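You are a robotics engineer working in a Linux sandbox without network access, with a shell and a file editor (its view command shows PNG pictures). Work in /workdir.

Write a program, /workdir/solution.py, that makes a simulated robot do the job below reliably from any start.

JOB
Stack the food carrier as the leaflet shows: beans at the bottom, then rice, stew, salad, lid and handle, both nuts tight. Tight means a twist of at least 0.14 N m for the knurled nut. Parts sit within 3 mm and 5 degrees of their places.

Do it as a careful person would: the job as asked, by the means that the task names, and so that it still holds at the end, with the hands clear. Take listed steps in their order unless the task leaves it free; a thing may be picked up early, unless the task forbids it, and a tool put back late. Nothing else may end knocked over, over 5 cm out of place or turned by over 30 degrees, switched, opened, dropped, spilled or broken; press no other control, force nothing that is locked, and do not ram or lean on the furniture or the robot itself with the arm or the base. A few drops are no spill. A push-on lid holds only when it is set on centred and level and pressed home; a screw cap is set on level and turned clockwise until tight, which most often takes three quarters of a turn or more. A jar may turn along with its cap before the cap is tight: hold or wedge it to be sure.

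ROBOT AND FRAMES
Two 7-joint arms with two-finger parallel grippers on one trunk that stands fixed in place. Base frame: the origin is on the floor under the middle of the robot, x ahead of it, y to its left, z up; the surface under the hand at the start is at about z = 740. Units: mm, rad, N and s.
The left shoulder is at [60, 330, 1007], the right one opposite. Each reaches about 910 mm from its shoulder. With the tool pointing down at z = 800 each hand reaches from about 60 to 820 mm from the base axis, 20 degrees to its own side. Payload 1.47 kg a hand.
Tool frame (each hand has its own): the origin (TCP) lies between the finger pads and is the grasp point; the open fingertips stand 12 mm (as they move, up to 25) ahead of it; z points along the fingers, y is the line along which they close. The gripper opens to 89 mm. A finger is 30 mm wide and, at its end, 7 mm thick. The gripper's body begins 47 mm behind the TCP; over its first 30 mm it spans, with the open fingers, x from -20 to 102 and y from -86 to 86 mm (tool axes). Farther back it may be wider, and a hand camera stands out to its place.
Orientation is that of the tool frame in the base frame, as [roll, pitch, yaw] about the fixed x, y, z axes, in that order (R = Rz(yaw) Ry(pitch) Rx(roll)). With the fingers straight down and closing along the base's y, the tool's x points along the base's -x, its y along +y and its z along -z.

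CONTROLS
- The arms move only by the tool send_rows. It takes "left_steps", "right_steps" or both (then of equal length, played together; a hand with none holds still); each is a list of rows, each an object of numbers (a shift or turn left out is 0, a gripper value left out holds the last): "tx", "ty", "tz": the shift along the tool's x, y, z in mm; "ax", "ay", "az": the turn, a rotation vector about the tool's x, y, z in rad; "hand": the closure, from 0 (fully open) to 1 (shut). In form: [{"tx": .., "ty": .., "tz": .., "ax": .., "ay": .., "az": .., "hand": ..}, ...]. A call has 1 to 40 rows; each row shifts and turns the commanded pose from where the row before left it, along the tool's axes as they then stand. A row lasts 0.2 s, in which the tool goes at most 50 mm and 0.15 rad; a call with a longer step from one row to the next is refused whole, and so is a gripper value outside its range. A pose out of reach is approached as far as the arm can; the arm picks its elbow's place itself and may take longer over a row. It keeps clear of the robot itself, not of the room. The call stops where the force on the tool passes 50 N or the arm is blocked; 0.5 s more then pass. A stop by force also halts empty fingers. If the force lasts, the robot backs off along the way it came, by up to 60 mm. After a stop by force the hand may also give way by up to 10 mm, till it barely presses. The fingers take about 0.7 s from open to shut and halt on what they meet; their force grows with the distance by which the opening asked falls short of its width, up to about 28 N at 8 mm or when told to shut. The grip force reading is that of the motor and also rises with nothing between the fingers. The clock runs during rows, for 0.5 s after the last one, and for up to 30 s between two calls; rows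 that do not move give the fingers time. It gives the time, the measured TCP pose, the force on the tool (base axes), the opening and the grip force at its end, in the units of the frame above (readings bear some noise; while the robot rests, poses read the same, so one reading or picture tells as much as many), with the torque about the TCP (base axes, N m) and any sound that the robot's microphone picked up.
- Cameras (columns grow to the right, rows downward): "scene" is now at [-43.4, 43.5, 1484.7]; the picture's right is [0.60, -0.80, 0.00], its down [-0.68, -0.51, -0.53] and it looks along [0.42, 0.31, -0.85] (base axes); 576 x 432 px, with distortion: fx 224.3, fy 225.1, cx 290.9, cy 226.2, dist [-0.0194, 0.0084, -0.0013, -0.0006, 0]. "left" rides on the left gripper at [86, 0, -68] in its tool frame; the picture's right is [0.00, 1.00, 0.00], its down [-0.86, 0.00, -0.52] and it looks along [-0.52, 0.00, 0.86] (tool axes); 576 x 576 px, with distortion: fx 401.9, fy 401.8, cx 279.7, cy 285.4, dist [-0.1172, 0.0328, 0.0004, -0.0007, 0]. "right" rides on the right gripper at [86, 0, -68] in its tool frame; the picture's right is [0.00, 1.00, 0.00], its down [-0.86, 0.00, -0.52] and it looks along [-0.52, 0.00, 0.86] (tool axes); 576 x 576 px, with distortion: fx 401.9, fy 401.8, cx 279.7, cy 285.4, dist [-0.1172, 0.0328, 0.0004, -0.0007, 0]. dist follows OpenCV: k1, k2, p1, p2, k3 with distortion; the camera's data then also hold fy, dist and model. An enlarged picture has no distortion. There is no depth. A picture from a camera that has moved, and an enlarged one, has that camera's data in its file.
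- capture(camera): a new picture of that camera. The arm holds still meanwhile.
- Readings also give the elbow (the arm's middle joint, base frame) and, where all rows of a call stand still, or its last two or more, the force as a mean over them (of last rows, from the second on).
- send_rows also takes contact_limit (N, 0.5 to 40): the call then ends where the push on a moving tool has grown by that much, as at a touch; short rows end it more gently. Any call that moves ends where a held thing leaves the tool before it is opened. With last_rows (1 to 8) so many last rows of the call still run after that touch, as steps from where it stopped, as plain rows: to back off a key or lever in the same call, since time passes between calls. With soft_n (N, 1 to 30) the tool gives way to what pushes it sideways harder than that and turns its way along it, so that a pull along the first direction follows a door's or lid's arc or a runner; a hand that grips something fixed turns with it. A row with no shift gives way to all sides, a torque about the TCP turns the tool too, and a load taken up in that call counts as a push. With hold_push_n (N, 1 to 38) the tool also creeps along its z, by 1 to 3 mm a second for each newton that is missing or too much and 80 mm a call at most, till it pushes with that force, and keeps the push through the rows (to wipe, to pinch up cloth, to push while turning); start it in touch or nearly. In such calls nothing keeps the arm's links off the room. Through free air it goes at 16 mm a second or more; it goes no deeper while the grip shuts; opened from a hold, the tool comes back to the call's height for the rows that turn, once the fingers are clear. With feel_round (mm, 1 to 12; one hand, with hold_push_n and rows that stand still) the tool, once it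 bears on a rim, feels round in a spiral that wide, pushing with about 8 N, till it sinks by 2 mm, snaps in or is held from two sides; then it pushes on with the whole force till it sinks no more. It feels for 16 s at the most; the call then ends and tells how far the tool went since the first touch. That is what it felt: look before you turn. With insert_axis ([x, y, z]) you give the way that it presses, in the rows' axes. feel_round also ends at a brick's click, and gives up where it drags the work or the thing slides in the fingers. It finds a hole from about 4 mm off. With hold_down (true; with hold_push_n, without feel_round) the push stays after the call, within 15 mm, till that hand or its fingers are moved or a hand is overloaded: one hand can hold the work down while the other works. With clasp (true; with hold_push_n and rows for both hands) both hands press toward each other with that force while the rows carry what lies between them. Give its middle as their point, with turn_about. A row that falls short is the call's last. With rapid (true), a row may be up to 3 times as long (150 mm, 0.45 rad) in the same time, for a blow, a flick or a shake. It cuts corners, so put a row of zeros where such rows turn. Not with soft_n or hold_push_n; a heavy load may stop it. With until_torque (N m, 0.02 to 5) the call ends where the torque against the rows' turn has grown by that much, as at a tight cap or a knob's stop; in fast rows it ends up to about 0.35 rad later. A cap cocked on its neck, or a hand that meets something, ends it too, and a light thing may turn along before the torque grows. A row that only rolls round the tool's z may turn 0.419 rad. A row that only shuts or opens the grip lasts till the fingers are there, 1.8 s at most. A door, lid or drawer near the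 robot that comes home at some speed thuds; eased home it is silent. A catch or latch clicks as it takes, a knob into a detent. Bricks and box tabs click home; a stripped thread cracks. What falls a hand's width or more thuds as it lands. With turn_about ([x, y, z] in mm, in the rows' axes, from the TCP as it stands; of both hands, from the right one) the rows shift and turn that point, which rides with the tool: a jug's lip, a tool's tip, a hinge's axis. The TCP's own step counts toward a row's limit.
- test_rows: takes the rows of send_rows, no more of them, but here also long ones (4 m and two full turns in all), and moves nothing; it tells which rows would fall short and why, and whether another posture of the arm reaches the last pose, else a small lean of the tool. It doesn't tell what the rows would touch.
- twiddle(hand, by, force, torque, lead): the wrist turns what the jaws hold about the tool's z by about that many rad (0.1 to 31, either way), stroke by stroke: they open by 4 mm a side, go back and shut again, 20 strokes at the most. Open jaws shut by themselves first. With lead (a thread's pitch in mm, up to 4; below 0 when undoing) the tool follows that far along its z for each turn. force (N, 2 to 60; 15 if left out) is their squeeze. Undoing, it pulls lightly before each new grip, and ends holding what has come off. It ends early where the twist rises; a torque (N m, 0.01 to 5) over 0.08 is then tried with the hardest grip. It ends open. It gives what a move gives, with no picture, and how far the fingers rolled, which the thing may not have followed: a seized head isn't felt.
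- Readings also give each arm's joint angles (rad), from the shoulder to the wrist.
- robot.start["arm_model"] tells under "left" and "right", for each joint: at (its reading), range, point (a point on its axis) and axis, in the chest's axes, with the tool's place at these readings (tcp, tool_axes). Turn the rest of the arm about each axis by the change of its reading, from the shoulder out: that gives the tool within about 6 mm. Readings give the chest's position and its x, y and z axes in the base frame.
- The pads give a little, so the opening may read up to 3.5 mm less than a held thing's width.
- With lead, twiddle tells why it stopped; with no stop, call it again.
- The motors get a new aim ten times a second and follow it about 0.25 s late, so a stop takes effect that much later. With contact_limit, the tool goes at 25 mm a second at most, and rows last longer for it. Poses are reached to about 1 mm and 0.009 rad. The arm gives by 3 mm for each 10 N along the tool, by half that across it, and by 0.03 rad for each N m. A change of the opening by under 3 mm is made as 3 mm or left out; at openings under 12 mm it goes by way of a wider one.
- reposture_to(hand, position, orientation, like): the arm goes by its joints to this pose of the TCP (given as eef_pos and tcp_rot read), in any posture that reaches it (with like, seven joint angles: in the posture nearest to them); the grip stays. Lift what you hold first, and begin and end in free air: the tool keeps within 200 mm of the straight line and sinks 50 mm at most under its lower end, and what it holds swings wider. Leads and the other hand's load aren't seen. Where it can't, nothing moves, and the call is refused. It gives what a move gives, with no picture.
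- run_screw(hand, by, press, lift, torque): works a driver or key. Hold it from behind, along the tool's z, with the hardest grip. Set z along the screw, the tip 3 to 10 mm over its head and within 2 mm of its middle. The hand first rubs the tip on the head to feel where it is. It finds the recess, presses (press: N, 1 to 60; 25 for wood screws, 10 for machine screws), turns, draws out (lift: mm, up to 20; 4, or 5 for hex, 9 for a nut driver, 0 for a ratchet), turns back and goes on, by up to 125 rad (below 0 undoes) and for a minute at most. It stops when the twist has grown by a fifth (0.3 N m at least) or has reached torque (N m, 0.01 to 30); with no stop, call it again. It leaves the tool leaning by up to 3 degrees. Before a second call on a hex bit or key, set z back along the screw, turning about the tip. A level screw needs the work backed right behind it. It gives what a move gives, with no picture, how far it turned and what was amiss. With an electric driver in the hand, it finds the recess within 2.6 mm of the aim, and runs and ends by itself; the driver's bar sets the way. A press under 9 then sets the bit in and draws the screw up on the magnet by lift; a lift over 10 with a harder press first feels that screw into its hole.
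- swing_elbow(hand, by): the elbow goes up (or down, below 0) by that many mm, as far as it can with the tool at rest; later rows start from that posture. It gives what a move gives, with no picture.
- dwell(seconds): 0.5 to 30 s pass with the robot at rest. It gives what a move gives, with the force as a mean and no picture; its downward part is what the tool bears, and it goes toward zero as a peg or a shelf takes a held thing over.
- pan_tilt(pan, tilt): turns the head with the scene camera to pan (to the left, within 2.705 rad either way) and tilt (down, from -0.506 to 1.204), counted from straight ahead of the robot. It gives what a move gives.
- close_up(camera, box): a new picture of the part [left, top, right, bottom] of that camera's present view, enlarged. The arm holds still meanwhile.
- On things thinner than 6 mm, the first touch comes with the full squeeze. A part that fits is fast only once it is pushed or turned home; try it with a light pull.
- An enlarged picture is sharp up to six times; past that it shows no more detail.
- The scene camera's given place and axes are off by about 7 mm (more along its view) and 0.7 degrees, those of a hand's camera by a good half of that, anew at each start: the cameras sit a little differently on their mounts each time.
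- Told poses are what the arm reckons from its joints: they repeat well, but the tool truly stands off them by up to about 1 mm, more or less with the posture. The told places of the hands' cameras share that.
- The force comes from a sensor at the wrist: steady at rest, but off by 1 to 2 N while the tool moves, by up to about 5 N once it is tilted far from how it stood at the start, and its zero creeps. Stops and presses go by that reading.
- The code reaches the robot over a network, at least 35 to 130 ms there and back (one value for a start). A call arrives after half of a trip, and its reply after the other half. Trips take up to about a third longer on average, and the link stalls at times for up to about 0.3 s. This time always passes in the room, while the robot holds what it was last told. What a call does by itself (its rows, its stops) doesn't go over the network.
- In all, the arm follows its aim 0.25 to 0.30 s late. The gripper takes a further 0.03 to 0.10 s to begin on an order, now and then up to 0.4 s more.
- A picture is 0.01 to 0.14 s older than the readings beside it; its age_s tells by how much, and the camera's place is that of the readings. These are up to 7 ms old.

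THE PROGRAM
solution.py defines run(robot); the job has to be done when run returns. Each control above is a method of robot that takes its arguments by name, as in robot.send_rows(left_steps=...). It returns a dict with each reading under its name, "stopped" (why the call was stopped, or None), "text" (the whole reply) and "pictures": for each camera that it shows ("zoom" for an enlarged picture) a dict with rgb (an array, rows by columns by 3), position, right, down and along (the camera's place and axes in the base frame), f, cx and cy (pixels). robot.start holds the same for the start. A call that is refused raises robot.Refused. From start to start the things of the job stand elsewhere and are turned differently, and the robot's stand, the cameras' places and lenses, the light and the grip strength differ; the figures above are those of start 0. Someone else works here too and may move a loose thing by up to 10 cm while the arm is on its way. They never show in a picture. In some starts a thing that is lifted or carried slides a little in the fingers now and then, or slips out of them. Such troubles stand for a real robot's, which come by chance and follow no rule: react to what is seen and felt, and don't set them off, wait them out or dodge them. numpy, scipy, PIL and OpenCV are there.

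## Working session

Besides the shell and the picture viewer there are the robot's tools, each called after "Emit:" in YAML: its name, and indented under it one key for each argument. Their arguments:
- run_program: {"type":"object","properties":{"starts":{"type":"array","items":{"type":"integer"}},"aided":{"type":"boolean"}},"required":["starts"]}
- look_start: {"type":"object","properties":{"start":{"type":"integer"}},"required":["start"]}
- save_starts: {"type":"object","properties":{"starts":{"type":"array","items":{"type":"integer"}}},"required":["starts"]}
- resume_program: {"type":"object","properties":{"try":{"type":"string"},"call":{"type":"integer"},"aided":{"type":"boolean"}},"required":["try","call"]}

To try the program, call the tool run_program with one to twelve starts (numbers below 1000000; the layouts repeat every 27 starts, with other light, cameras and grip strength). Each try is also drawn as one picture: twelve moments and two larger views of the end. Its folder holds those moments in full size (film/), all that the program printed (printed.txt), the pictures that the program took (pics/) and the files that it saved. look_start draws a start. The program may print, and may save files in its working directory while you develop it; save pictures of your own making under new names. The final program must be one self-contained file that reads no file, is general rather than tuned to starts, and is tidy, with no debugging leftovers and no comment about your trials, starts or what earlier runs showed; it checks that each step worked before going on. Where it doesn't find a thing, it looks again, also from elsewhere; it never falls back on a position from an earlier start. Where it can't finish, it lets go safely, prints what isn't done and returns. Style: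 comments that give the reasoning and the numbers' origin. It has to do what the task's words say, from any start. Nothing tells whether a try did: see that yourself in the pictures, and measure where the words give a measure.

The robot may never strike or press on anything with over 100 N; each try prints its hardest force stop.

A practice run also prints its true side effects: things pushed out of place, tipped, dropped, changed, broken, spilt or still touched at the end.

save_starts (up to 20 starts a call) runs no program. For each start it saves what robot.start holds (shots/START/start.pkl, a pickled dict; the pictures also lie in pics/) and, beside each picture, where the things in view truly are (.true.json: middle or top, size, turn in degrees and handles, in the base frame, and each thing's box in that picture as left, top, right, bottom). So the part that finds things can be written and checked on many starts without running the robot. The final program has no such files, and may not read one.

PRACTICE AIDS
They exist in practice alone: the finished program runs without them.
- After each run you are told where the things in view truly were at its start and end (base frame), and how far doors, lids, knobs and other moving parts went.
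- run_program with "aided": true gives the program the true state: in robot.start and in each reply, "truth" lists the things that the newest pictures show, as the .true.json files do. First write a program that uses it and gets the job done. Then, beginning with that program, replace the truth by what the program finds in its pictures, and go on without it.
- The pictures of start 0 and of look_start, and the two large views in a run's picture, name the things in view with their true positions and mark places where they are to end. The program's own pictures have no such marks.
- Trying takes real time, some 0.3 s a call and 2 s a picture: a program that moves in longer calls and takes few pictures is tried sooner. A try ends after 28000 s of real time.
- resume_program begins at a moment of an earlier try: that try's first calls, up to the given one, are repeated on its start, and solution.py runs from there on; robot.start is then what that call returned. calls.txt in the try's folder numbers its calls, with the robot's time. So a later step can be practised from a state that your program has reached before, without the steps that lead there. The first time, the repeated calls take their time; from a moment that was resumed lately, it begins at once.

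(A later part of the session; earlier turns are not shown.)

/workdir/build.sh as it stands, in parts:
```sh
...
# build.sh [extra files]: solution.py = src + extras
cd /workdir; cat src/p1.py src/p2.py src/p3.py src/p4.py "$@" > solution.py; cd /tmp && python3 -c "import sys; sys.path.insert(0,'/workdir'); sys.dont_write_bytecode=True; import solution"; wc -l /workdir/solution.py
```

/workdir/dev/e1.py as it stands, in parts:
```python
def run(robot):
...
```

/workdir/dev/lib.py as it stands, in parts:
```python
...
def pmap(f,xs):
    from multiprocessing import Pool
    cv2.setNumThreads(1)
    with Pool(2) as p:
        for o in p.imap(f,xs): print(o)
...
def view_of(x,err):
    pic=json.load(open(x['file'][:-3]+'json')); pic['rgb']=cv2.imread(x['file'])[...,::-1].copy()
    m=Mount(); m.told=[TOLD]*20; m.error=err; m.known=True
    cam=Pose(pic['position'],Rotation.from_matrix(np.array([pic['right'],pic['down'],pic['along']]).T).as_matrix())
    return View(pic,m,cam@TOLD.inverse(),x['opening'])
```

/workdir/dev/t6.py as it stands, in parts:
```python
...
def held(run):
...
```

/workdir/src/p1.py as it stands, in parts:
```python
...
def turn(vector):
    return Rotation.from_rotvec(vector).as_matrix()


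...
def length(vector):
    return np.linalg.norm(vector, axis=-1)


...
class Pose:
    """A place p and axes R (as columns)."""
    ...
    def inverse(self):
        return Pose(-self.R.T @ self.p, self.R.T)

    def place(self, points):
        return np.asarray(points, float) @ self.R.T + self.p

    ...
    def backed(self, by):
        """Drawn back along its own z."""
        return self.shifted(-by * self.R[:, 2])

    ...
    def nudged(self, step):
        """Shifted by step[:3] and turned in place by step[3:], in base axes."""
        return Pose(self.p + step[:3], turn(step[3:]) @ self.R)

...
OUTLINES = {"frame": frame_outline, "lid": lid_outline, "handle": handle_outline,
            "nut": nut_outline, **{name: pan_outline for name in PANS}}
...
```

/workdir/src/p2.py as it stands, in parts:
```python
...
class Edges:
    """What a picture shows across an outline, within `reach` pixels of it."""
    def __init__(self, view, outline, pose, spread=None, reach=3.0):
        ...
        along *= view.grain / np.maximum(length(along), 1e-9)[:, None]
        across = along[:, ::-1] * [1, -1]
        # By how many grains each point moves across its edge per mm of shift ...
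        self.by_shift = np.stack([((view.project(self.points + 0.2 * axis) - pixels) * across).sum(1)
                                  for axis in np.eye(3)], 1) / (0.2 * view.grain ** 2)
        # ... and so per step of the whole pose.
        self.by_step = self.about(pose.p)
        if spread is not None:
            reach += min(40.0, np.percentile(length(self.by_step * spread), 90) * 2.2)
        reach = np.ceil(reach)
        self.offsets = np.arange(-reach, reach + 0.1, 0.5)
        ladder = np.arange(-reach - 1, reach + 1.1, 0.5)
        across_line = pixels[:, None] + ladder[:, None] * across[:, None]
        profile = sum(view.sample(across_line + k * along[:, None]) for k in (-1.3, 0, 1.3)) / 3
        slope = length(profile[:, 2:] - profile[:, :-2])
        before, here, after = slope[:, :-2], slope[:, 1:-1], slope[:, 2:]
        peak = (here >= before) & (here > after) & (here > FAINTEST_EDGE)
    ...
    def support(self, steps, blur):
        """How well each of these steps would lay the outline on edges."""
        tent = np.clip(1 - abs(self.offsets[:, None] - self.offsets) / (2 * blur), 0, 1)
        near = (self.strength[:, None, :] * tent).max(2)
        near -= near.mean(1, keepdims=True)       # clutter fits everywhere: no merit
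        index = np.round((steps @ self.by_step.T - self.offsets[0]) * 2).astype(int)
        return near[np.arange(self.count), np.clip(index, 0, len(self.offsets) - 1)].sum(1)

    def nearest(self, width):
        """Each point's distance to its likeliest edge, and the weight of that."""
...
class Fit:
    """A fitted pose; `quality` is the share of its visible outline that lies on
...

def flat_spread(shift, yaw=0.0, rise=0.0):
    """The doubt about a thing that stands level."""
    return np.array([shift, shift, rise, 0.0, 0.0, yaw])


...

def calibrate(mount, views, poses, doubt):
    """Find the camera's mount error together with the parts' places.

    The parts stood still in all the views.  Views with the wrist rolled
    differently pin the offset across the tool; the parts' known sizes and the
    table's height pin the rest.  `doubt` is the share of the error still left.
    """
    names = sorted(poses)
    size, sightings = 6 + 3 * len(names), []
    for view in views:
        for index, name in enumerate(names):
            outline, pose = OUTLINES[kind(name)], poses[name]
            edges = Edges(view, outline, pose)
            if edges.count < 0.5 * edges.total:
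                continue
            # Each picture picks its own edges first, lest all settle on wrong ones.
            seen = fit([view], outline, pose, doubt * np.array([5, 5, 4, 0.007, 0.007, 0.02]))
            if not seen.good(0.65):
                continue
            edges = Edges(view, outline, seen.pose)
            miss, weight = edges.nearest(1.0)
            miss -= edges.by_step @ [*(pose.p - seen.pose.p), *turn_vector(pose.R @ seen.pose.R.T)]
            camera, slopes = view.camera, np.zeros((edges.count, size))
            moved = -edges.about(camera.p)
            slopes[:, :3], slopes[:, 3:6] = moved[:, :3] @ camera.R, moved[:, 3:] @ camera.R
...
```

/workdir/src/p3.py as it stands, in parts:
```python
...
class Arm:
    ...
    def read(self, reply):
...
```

View /workdir/pics/m.png

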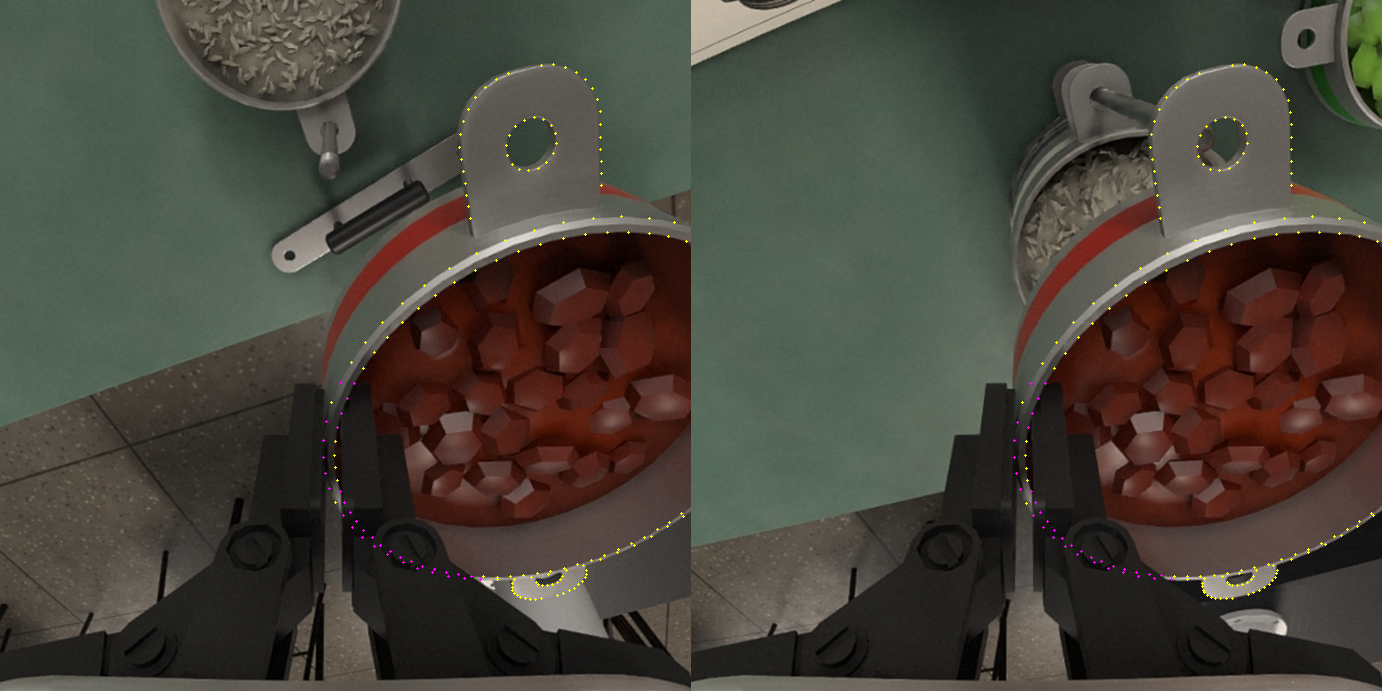

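```bash
cd /workdir && python3 - <<'E'
p=open('src/p2.py').read()
a=p.index('def flat_spread'); b=p.index('def calibrate')
p=p[:a]+'''# A spread is the doubt about a pose: each of its rows is a step (see
# Pose.nudged) by which the pose may be off, one standard deviation long.
def flat_spread(shift, yaw=0.0, rise=0.0, tilt=0.0):
    """The doubt about a thing that stands about level."""
    return np.diag([shift, shift, rise, tilt, tilt, yaw])


def hinged_spread(pose, hinge, shifts, turns):
    """The doubt about a thing that can slide along a hinge's axes and turn about them."""
    slides, axes = hinge.R.T * np.c_[shifts], hinge.R.T * np.c_[turns]
    return np.block([[slides, 0 * axes], [np.cross(axes, pose.p - hinge.p), axes]])


def fit(views, outline, guess, spread):
    """The pose near `guess` at which the outline lies on the pictures' edges.

    A shrinking random search finds the right edges among their neighbours,
    then least squares settle on them.  Both count in standard deviations.
    """
    def gather(pose, **how):
        every = [Edges(view, outline, pose, **how) for view in views]
        return [e for e in every if e.count], sum(e.total for e in every)

    dice = np.random.default_rng(0)
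    pose, gone = guess, np.zeros(6)
    for share in (1.0, 0.35):
        edges, _ = gather(pose, spread=share * spread)
        if not edges:
            return Fit(guess, 0.0, 0.0)
        pull = 0.005 * sum(e.count for e in edges)
        scale = share * max(np.median(length(e.by_step @ spread.T)) for e in edges)
        best = np.zeros((1, 6))
        for narrow in (1.0, 0.4, 0.15):
            steps = dice.normal(size=(1200, 6)) * share * narrow * spread.any(1)
            steps = np.vstack([best, steps + best[np.arange(1200) % len(best)]])
            blur = float(np.clip(0.25 * narrow * scale, 0.75, 3.0))
            merit = sum(e.support(steps @ spread, blur) for e in edges)
            best = steps[np.argsort(pull * length(steps + gone) ** 2 - merit)[:8]]
        pose, gone = pose.nudged(best[0] @ spread), gone + best[0]
    for width in (2.0, 1.4, 1.0, 1.0):
        edges, total = gather(pose, reach=2 * width + 1)
        if not edges:
            return Fit(guess, 0.0, 0.0)
        miss, weight = np.hstack([e.nearest(width) for e in edges])
        # Neighbouring points err alike, so each counts as 1.5 px, not as its 0.3.
        slopes = np.vstack([e.by_step for e in edges]) @ spread.T / 1.5
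        step = np.linalg.solve(slopes.T * weight @ slopes + np.eye(6),
                               slopes.T @ (weight * miss / 1.5) - gone)
        pose, gone = pose.nudged(step @ spread), gone + step
    return Fit(pose, float(np.mean((weight > 0) & (abs(miss) < 1.0))), len(miss) / total)


def best_fit(views, outline, starts, enough=0.8):
    """The best fit from several (guess, spread), tried in turn till one is good enough."""
    best = None
    for guess, spread in starts:
        result = fit(views, outline, guess, spread)
        if best is None or result.quality > best.quality + 0.02:
            best = result
        if best.quality >= enough:
            break
    return best


'''+p[b:]
p=p.replace("length(self.by_step * spread), 90)","length(self.by_step @ spread.T), 90)")
p=p.replace("doubt * np.array([5, 5, 4, 0.007, 0.007, 0.02]))","doubt * flat_spread(5.0, 0.02, 4.0, 0.007))")
open('src/p2.py','w').write(p)
E
cat > dev/t9.py <<'E'
exec(open('/workdir/dev/t6.py').read().split("if __name__")[0])
def see(view,name,in_hand):
    n=[0]
    pads=view.tool.backed(-16)
    def starts():
        for wide,slide,pivot in [(.35,0,0)]+[(1,s,p) for p in (0,.1,-.1) for s in (0,6,12,-6)]:
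            n[0]+=1
            g=pads@Pose([0,0,slide],turn([0,pivot,0]))@pads.inverse()@view.tool@in_hand
            yield g,wide*hinged_spread(g,pads,[2,.8,3],[.05 if name=='handle' else .025,.04,.025])
    return best_fit([view],OUTLINES[name],starts()),n[0]
def one(run):
    s=''; first={}; Q={}
    for x,err,n,g,T in held(run):
        v=view_of(x,err)
        if n not in first or g.p[2]<765: first[n]=v.tool.inverse()@fit([v],OUTLINES[n],g,flat_spread(2,.02,2,.03*(n!='nut'))).pose
        t=time.time(); r,k=see(v,n,first[n]); ih=v.tool.inverse()@r.pose
        h={'lid':11.5,'handle':24,'nut':8}.get(n,23); c=r.pose.place([0,0,h])
        Q.setdefault(n,[]).append((r.quality,r.seen,k,*(c[:2]-T[:2]),abs(np.degrees(r.pose.tilt)-T[4]),time.time()-t,length(ih.p-first[n].p)))
    for n,q in Q.items():
        q=np.array(q); s+=f"{run[9:]} {n} n{len(q)} q{q[:,0].min():.2f} tries{q[:,2].max():.0f} max{abs(q[:,3:5]).max():.1f} dtilt{q[:,5].max():.1f} slid{q[:,7].max():.1f}| "
    return s.rstrip()
pmap(one,['011_start%d'%s for s in (0,2,8,13,14,24)])
E
python3 dev/t9.py
```

```text
0 beans n3 q0.43 tries13 max11.1 dtilt20.8 slid6.2|
2 beans n4 q0.86 tries1 max0.5 dtilt0.6 slid0.3| 2 rice n4 q0.81 tries1 max0.7 dtilt0.4 slid0.4| 2 stew n6 q0.84 tries1 max0.9 dtilt0.6 slid0.4| 2 salad n10 q0.85 tries1 max1.0 dtilt0.8 slid2.0| 2 lid n6 q0.85 tries1 max0.7 dtilt0.6 slid0.2| 2 handle n5 q0.80 tries5 max1.3 dtilt1.3 slid1.7| 2 nut n6 q0.86 tries1 max1.3 dtilt0.9 slid0.2|
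8 beans n5 q0.86 tries1 max0.5 dtilt0.4 slid0.3| 8 rice n7 q0.85 tries1 max0.8 dtilt0.5 slid0.4| 8 stew n7 q0.90 tries1 max0.6 dtilt0.4 slid0.4| 8 salad n4 q0.91 tries1 max0.6 dtilt0.4 slid0.3| 8 lid n6 q0.90 tries1 max0.7 dtilt0.5 slid0.2| 8 handle n6 q0.87 tries1 max1.1 dtilt0.6 slid0.2| 8 nut n7 q0.82 tries1 max0.9 dtilt0.3 slid0.1|
13 beans n5 q0.82 tries1 max1.1 dtilt0.6 slid0.3| 13 rice n7 q0.89 tries1 max1.3 dtilt0.3 slid0.3| 13 stew n4 q0.79 tries13 max0.8 dtilt0.5 slid4.5| 13 salad n16 q0.82 tries2 max1.1 dtilt0.7 slid3.0| 13 lid n6 q0.87 tries1 max1.3 dtilt0.4 slid0.1| 13 handle n7 q0.82 tries2 max1.2 dtilt0.7 slid1.8| 13 nut n13 q0.87 tries1 max1.5 dtilt1.2 slid2.0|
14 beans n4 q0.90 tries1 max0.7 dtilt0.5 slid0.3| 14 rice n4 q0.86 tries1 max1.1 dtilt0.2 slid0.4| 14 stew n5 q0.86 tries1 max1.3 dtilt0.2 slid0.4| 14 salad n7 q0.87 tries1 max0.9 dtilt0.5 slid0.2| 14 lid n5 q0.84 tries1 max0.8 dtilt0.6 slid0.1| 14 handle n5 q0.84 tries3 max0.9 dtilt0.6 slid3.4|
24 beans n7 q0.81 tries1 max1.1 dtilt0.2 slid0.4| 24 rice n7 q0.86 tries1 max1.3 dtilt0.6 slid0.4| 24 stew n42 q0.83 tries2 max1.3 dtilt0.8 slid2.0|
```

```bash
cd /workdir && cat build.sh && wc -l src/*.py dev/*.py && cat src/p1.py
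```

```text
#!/bin/sh
# build.sh [extra files]: solution.py = src + extras
cd /workdir; cat src/p1.py src/p2.py src/p3.py src/p4.py "$@" > solution.py; cd /tmp && python3 -c "import sys; sys.path.insert(0,'/workdir'); sys.dont_write_bytecode=True; import solution"; wc -l /workdir/solution.py
   348 src/p1.py
   491 src/p2.py
   142 src/p3.py
   516 src/p4.py
    13 dev/b1.py
    24 dev/b2.py
    41 dev/b3.py
    78 dev/base.py
    21 dev/e1.py
    47 dev/e2.py
    22 dev/e3.py
    53 dev/e4.py
    45 dev/e5.py
    65 dev/hook.py
    22 dev/kin0.py
    47 dev/lib.py
    22 dev/plot.py
    23 dev/s1.py
    29 dev/t1.py
    24 dev/t2.py
    23 dev/t3.py
    38 dev/t4.py
    17 dev/t5.py
    21 dev/t6.py
     8 dev/t7.py
    25 dev/t8.py
    22 dev/t9.py
    76 dev/vis0.py
  2303 total
"""Stack the food carrier: four pans, lid, handle and two knurled nuts.

The left hand does the work and its camera does all the measuring: the parts'
outlines are matched to the edges in its pictures.  Units are mm, rad and N.
"""
import cv2
import numpy as np
from scipy.spatial.transform import Rotation

# ---------------------------------------------------------------- the parts
# Sizes of the parts, measured in enlarged pictures.  A part's origin is the
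# middle of its underside; its x runs through the two holes or rods.
TABLE = 740.0                     # height of the top, from the task
RIM_IN, RIM_OUT = 55.35, 58.0     # radii of the rim, of pans and dish alike
PAN_HEIGHT, EAR_TOP = 46.0, 39.2
FOOD_TOP = 28.0                   # the food lies 18 mm under the rim
DISH_FLOOR, DISH_RIM = 5.0, 11.0
PAN_PITCH = 40.0                  # a pan's foot sinks 6 mm into the one below
ROD_X, ROD_RADIUS, ROD_TOP = 72.0, 3.0, 206.0
HOLE_RADIUS = 4.7                 # so a hole has 1.7 mm of play on a rod
LID_RADIUS, LID_EDGE, LID_FACE = 58.9, 8.0, 10.5
KNOB_RADIUS, KNOB_TOP = 21.0, 23.0
STRAP_TOP, BAR_Z, BAR_RADIUS, BAR_END = 5.0, 40.3, 7.9, 38.0
NUT_RADIUS, NUT_TOP, NUT_SHOULDER = 12.3, 16.0, 4.0
# The leaflet is an A3 sheet that leans back from its foot, on a prop.
LEAFLET_SIDE, LEAFLET_RIDGE, LEAFLET_PROP = 210.0, np.array([134.0, 0, 265.0]), 193.0
PANS = ("beans", "rice", "stew", "salad")                       # bottom first
# How far over a part's underside its holes begin.
HOLE_Z = {**{name: EAR_TOP - 3 for name in PANS}, "handle": 0.0, "nut": 0.0}

# ---------------------------------------------------------------- geometry
UP = np.array([0.0, 0.0, 1.0])
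DOWN = np.diag([1.0, -1.0, -1.0])     # fingers down, camera toward the base's x


def turn(vector):
    return Rotation.from_rotvec(vector).as_matrix()


def turn_vector(matrix):
    return Rotation.from_matrix(matrix).as_rotvec()


def turn_z(angle):
    c, s = np.cos(angle), np.sin(angle)
    return np.array([[c, -s, 0.0], [s, c, 0.0], [0.0, 0.0, 1.0]])


def heading(angle):
    return np.array([np.cos(angle), np.sin(angle), 0.0])


def bearing(vector):
    return float(np.arctan2(vector[1], vector[0]))


def wrap(angle, period=2 * np.pi):
    return (angle + period / 2) % period - period / 2


def length(vector):
    return np.linalg.norm(vector, axis=-1)


def apart(a, b):
    """Distance of two points as seen from above."""
    return length(np.asarray(a)[..., :2] - np.asarray(b)[..., :2])


class Pose:
    """A place p and axes R (as columns)."""

    def __init__(self, p, R):
        self.p, self.R = np.array(p, float), np.array(R, float)

    def __matmul__(self, other):
        return Pose(self.place(other.p), self.R @ other.R)

    def inverse(self):
        return Pose(-self.R.T @ self.p, self.R.T)

    def place(self, points):
        return np.asarray(points, float) @ self.R.T + self.p

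    def local(self, points):
        return (np.asarray(points, float) - self.p) @ self.R

    def shifted(self, by):
        return Pose(self.p + by, self.R)

    def raised(self, by):
        return self.shifted(by * UP)

    def backed(self, by):
        """Drawn back along its own z."""
        return self.shifted(-by * self.R[:, 2])

    def at_height(self, z):
        return self.raised(z - self.p[2])

    def nudged(self, step):
        """Shifted by step[:3] and turned in place by step[3:], in base axes."""
        return Pose(self.p + step[:3], turn(step[3:]) @ self.R)

    @property
    def yaw(self):
        return bearing(self.R[:, 0])

    @property
    def tilt(self):
        """Angle between the z axis and the plumb line, up or down."""
        return float(np.arccos(min(1.0, abs(self.R[2, 2]))))


def standing(xy, yaw=0.0, z=TABLE):
    return Pose([xy[0], xy[1], z], turn_z(yaw))


# ---------------------------------------------------------------- outlines
# An outline is a list of points on a part's edges with their tangents, as an
# array of n x 2 x 3.  It depends on the eye's place (in the part's frame),
# since round things show another silhouette from each side.
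def arc(centre, radius, count, start=0.0, end=2 * np.pi):
    a = start + (end - start) * (np.arange(count) + 0.5) / count
    c, s, zero = np.cos(a), np.sin(a), 0 * a
    return np.stack([centre + radius * np.stack([c, s, zero], 1),
                     np.stack([-s, c, zero], 1)], 1)


def half_ring(centre, radius, count, eye, far):
    middle = bearing(eye - centre) + (np.pi if far else 0.0)
    return arc(np.array(centre, float), radius, count, middle - 1.4, middle + 1.4)


def line(a, b, count):
    a, b = np.array(a, float), np.array(b, float)
    points = a + (b - a) * (np.arange(count)[:, None] + 0.5) / count
    return np.stack([points, np.tile((b - a) / length(b - a), (count, 1))], 1)


def flanks(a, b, radius, count, eye):
    """The two silhouette lines of a cylinder from a to b."""
    a, b = np.array(a, float), np.array(b, float)
    axis = (b - a) / length(b - a)
    out = eye - a - axis * ((eye - a) @ axis)
    distance = max(length(out), 1.01 * radius)
    out, k = out / distance, radius / distance
    offsets = [radius * (k * out + side * np.sqrt(1 - k * k) * np.cross(axis, out))
               for side in (1, -1)]
    return np.vstack([line(a + o, b + o, count) for o in offsets])


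def drum(radius, bottom, top, count, eye):
    """The silhouette of an upright cylinder: its foot wherever its side shows, else its top."""
    ring = arc([0, 0, top], radius, count)
    ring[ring[:, 0, :2] @ eye[:2] > radius ** 2, 0, 2] = bottom
    if apart(eye, [0, 0]) < 0.3 * (eye[2] - top):
        return ring
    return np.vstack([ring, flanks([0, 0, bottom], [0, 0, top], radius, 4, eye)])


def tabs(root, tip, half_width, corner, z, count):
    """Two flat tabs with rounded corners, one toward each end of the x axis."""
    one = np.vstack([piece for side in (1, -1) for piece in (
        line([root, side * half_width, z], [tip - corner, side * half_width, z], count),
        arc([tip - corner, side * (half_width - corner), z], corner, 8, 0, side * np.pi / 2))])
    return np.vstack([one, one * [-1, -1, 1]])


def holes(z):
    return np.vstack([arc([side * ROD_X, 0, z], HOLE_RADIUS, 16) for side in (1, -1)])


def rim(z, eye):
    # Outside, the rim is chamfered by 1 mm; a flat line of sight passes over that.
    outer, top = arc([0, 0, z - 1], RIM_OUT, 64), arc([0, 0, z], RIM_OUT - 1.05, 64)
    flat = RIM_OUT - outer[:, 0, :2] @ eye[:2] / RIM_OUT > eye[2] - z
    outer[flat] = top[flat]
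    return np.vstack([arc([0, 0, z], RIM_IN, 80), outer])


def past_rim(edges, eye, z):
    """Those edges outside a vessel that its rim, at height z, doesn't hide."""
    points = edges[:, 0]
    share = (z - points[:, 2:]) / (eye[2] - points[:, 2:])
    return edges[length((points + share * (eye - points))[:, :2]) > RIM_OUT + 1]


PAN_EARS = np.vstack([tabs(60, 85, 13.1, 11.3, EAR_TOP, 6), holes(EAR_TOP)])
FRAME_EARS = tabs(61, 85, 14.1, 12.5, 3.8, 5)
STRAP = np.vstack([tabs(0, 85.6, 13.1, 12.3, STRAP_TOP, 18), holes(STRAP_TOP)])


def pan_outline(eye):
    return np.vstack([rim(PAN_HEIGHT, eye), past_rim(PAN_EARS, eye, PAN_HEIGHT)])


def dish_outline(eye):
    return np.vstack([rim(DISH_RIM, eye), past_rim(FRAME_EARS, eye, DISH_RIM)])


def rod_outline(eye, side, bare_from):
    """One rod from the height where it comes out of the stack."""
    x = side * ROD_X
    # The end is chamfered by 1 mm to a face of 2 mm radius; the face makes the
    # silhouette unless the eye looks down more steeply than the chamfer.
    steep = apart(eye, [x, 0]) < 0.9 * (eye[2] - ROD_TOP)
    radius, z = (2.9, ROD_TOP - 1) if steep else (2.0, ROD_TOP)
    thread = max(bare_from, ROD_TOP - 15)
    edges = [half_ring([x, 0, z], radius, 10, eye, far=True),
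             flanks([x, 0, thread], [x, 0, ROD_TOP - 1], ROD_RADIUS - 0.1, 8, eye)]
    if bare_from < thread:
        count = int(np.clip((thread - bare_from) / 4, 4, 30))
        edges.append(flanks([x, 0, bare_from], [x, 0, thread], ROD_RADIUS, count, eye))
    return np.vstack(edges)


def frame_outline(eye):
    return np.vstack([dish_outline(eye)] + [rod_outline(eye, s, 15.0) for s in (1, -1)])


def lid_outline(eye):
    return np.vstack([arc([0, 0, LID_EDGE], LID_RADIUS, 80),
                      drum(KNOB_RADIUS - 0.1, LID_FACE, KNOB_TOP - 0.4, 44, eye)])


def handle_outline(eye):
    bar = flanks([3 - BAR_END, 0, BAR_Z], [BAR_END - 3, 0, BAR_Z], BAR_RADIUS, 16, eye)
    # The bar hides the strap where the line of sight passes through it.
    points = STRAP[:, 0]
    sight = eye - points
    across = np.maximum((sight[:, 1:] ** 2).sum(1), 1e-6)
    share = (([0, BAR_Z] - points[:, 1:]) * sight[:, 1:]).sum(1) / across
    nearest = points + share[:, None] * sight
    hidden = ((share > 0) & (length(nearest[:, 1:] - [0, BAR_Z]) < BAR_RADIUS + 1)
              & (abs(nearest[:, 0]) < BAR_END + 8))
    return np.vstack([STRAP[~hidden], bar])


def nut_outline(eye):
    return np.vstack([drum(NUT_RADIUS, NUT_SHOULDER, NUT_TOP - 0.7, 44, eye),
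                      half_ring([0, 0, NUT_TOP - 0.4], 3.2, 8, eye, far=True),
                      half_ring([0, 0, NUT_TOP], 3.45, 8, eye, far=False)])


def posed_outline(outline, pose, eye):
    """A part's outline in the frame in which the part has this pose."""
    edges = outline(pose.local(eye))
    return np.stack([pose.place(edges[:, 0]), edges[:, 1] @ pose.R.T], 1)


OUTLINES = {"frame": frame_outline, "lid": lid_outline, "handle": handle_outline,
            "nut": nut_outline, **{name: pan_outline for name in PANS}}


def kind(name):
    """'nut 1' and 'nut 2' are both of the kind 'nut'."""
    return name.split()[0]



# ---------------------------------------------------------------- solids
FULL_OPENING = 88.8
CAMERA = np.array([86.0, 0.0, -68.0])     # on the tool, from the task


def finger_reach(opening):
    """How far the fingertips stand ahead of the TCP: they swing on an arc."""
    return float(np.interp(opening, [0, 27, 44, 62, 75, FULL_OPENING],
                           [24.7, 25.1, 24, 20.8, 17.3, 12.3]))


class Block:
    """A box between two values each of x, y and z, its upright edges rounded."""

    def __init__(self, x, y, z, rounding=0.0):
        spans = np.array([x, y, z], float)
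        self.middle, self.half = spans.mean(1), abs(spans[:, 1] - spans[:, 0]) / 2
        self.core, self.rounding = self.half[:2] - rounding, rounding

    def gap(self, points):
        """The least distance from any of the points; 0 if one is inside."""
        out = abs(points - self.middle)
        beside = length(np.maximum(out[:, :2] - self.core, 0)) - self.rounding
        return np.hypot(np.maximum(beside, 0), np.maximum(out[:, 2] - self.half[2], 0)).min()

    def skin(self, step=14.0):
        """Points on the top and on the sides, `step` apart at the most."""
        axes = [np.linspace(-h, h, int(np.ceil(2 * h / step)) + 1) for h in self.half]
        grid = np.stack(np.meshgrid(*axes), -1).reshape(-1, 3)
        grid = grid[(abs(grid[:, :2]) == self.half[:2]).any(1) | (grid[:, 2] == self.half[2])]
        core = np.clip(grid[:, :2], -self.core, self.core)
        out = grid[:, :2] - core
        grid[:, :2] = core + out * np.minimum(1, self.rounding / (length(out) + 1e-9))[:, None]
        return grid + self.middle


def cylinder(radius, z, x=0.0):
    return Block((x - radius, x + radius), (-radius, radius), z, radius)


def strip(z):
    """The strap, or a pair of ears."""
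    return Block((-85.6, 85.6), (-13.3, 13.3), z, 11)


def finger_shapes(opening, margin):
    """The fingers as their camera shows them: tip, shank, joint and two links.

    Each is the hull of two cuts across the tool's z, and each cut is given by
    its half width in x, its span in y and its z.
    """
    tip, y = finger_reach(opening), opening / 2
    shapes = [[(14.5, y, y + 6.5, tip), (14.5, y, y + 6.5, tip - 18)],
              [(14, y, y + 11.5, tip - 18), (14, y, y + 11.5, tip - 44)],
              [(12, y + 4, y + 16, tip - 41), (12, y + 2, y + 18, tip - 50)],
              [(8, y + 2, y + 17, tip - 45), (6, y + 2, y + 35, tip - 61)],
              [(6, y + 2, y + 35, tip - 61), (6, 8, 75, -80)]]
    return [np.array([[end * (half + margin), side * span, z + margin]
                      for half, inner, outer, z in cuts for end in (1, -1)
                      for span in (inner - margin, outer + margin)])
            for cuts in shapes for side in (1, -1)]


def hand_blocks(opening):
    """Fingers, body, camera and wrist, in the tool frame: all that might knock."""
    tip, y = finger_reach(opening), opening / 2
    fingers = [Block((-16, 16), (side * y, side * (y + thick)), (tip - end, tip - start))
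               for side in (1, -1)
               for thick, start, end in ((7, 0, 17), (12, 17, 42), (24, 41, 55), (45, 50, 72))]
    return fingers + [Block((-40, 40), (-62, 62), (-150, -55), 20),
                      Block((20, 103), (-17, 17), (-110, -50)), cylinder(55, (-300, -150))]


BLOCKS = {"frame": [cylinder(RIM_OUT, (0, DISH_RIM)), strip((0, 4))]
          + [cylinder(ROD_RADIUS, (0, ROD_TOP), side * ROD_X) for side in (1, -1)],
          "lid": [cylinder(LID_RADIUS, (0, LID_FACE)), cylinder(KNOB_RADIUS, (LID_FACE, KNOB_TOP))],
          "handle": [strip((0, STRAP_TOP)), Block((-BAR_END, BAR_END), (-BAR_RADIUS, BAR_RADIUS),
                                                  (STRAP_TOP, BAR_Z + BAR_RADIUS))],
          "nut": [cylinder(NUT_RADIUS, (0, NUT_TOP))],
          **{name: [cylinder(RIM_OUT, (0, PAN_HEIGHT)), strip((EAR_TOP - 3, EAR_TOP))]
             for name in PANS}}
SKINS = {name: np.vstack([block.skin() for block in blocks]) for name, blocks in BLOCKS.items()}
SKINS["leaflet"] = np.array([foot + share * (LEAFLET_RIDGE - foot) + [0, y, 0]
                             for foot in np.array([[0, 0, 0], [LEAFLET_PROP, 0, 0]])
                             for share in np.linspace(0, 1, 16)
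                             for y in np.linspace(-LEAFLET_SIDE, LEAFLET_SIDE, 22)])
```

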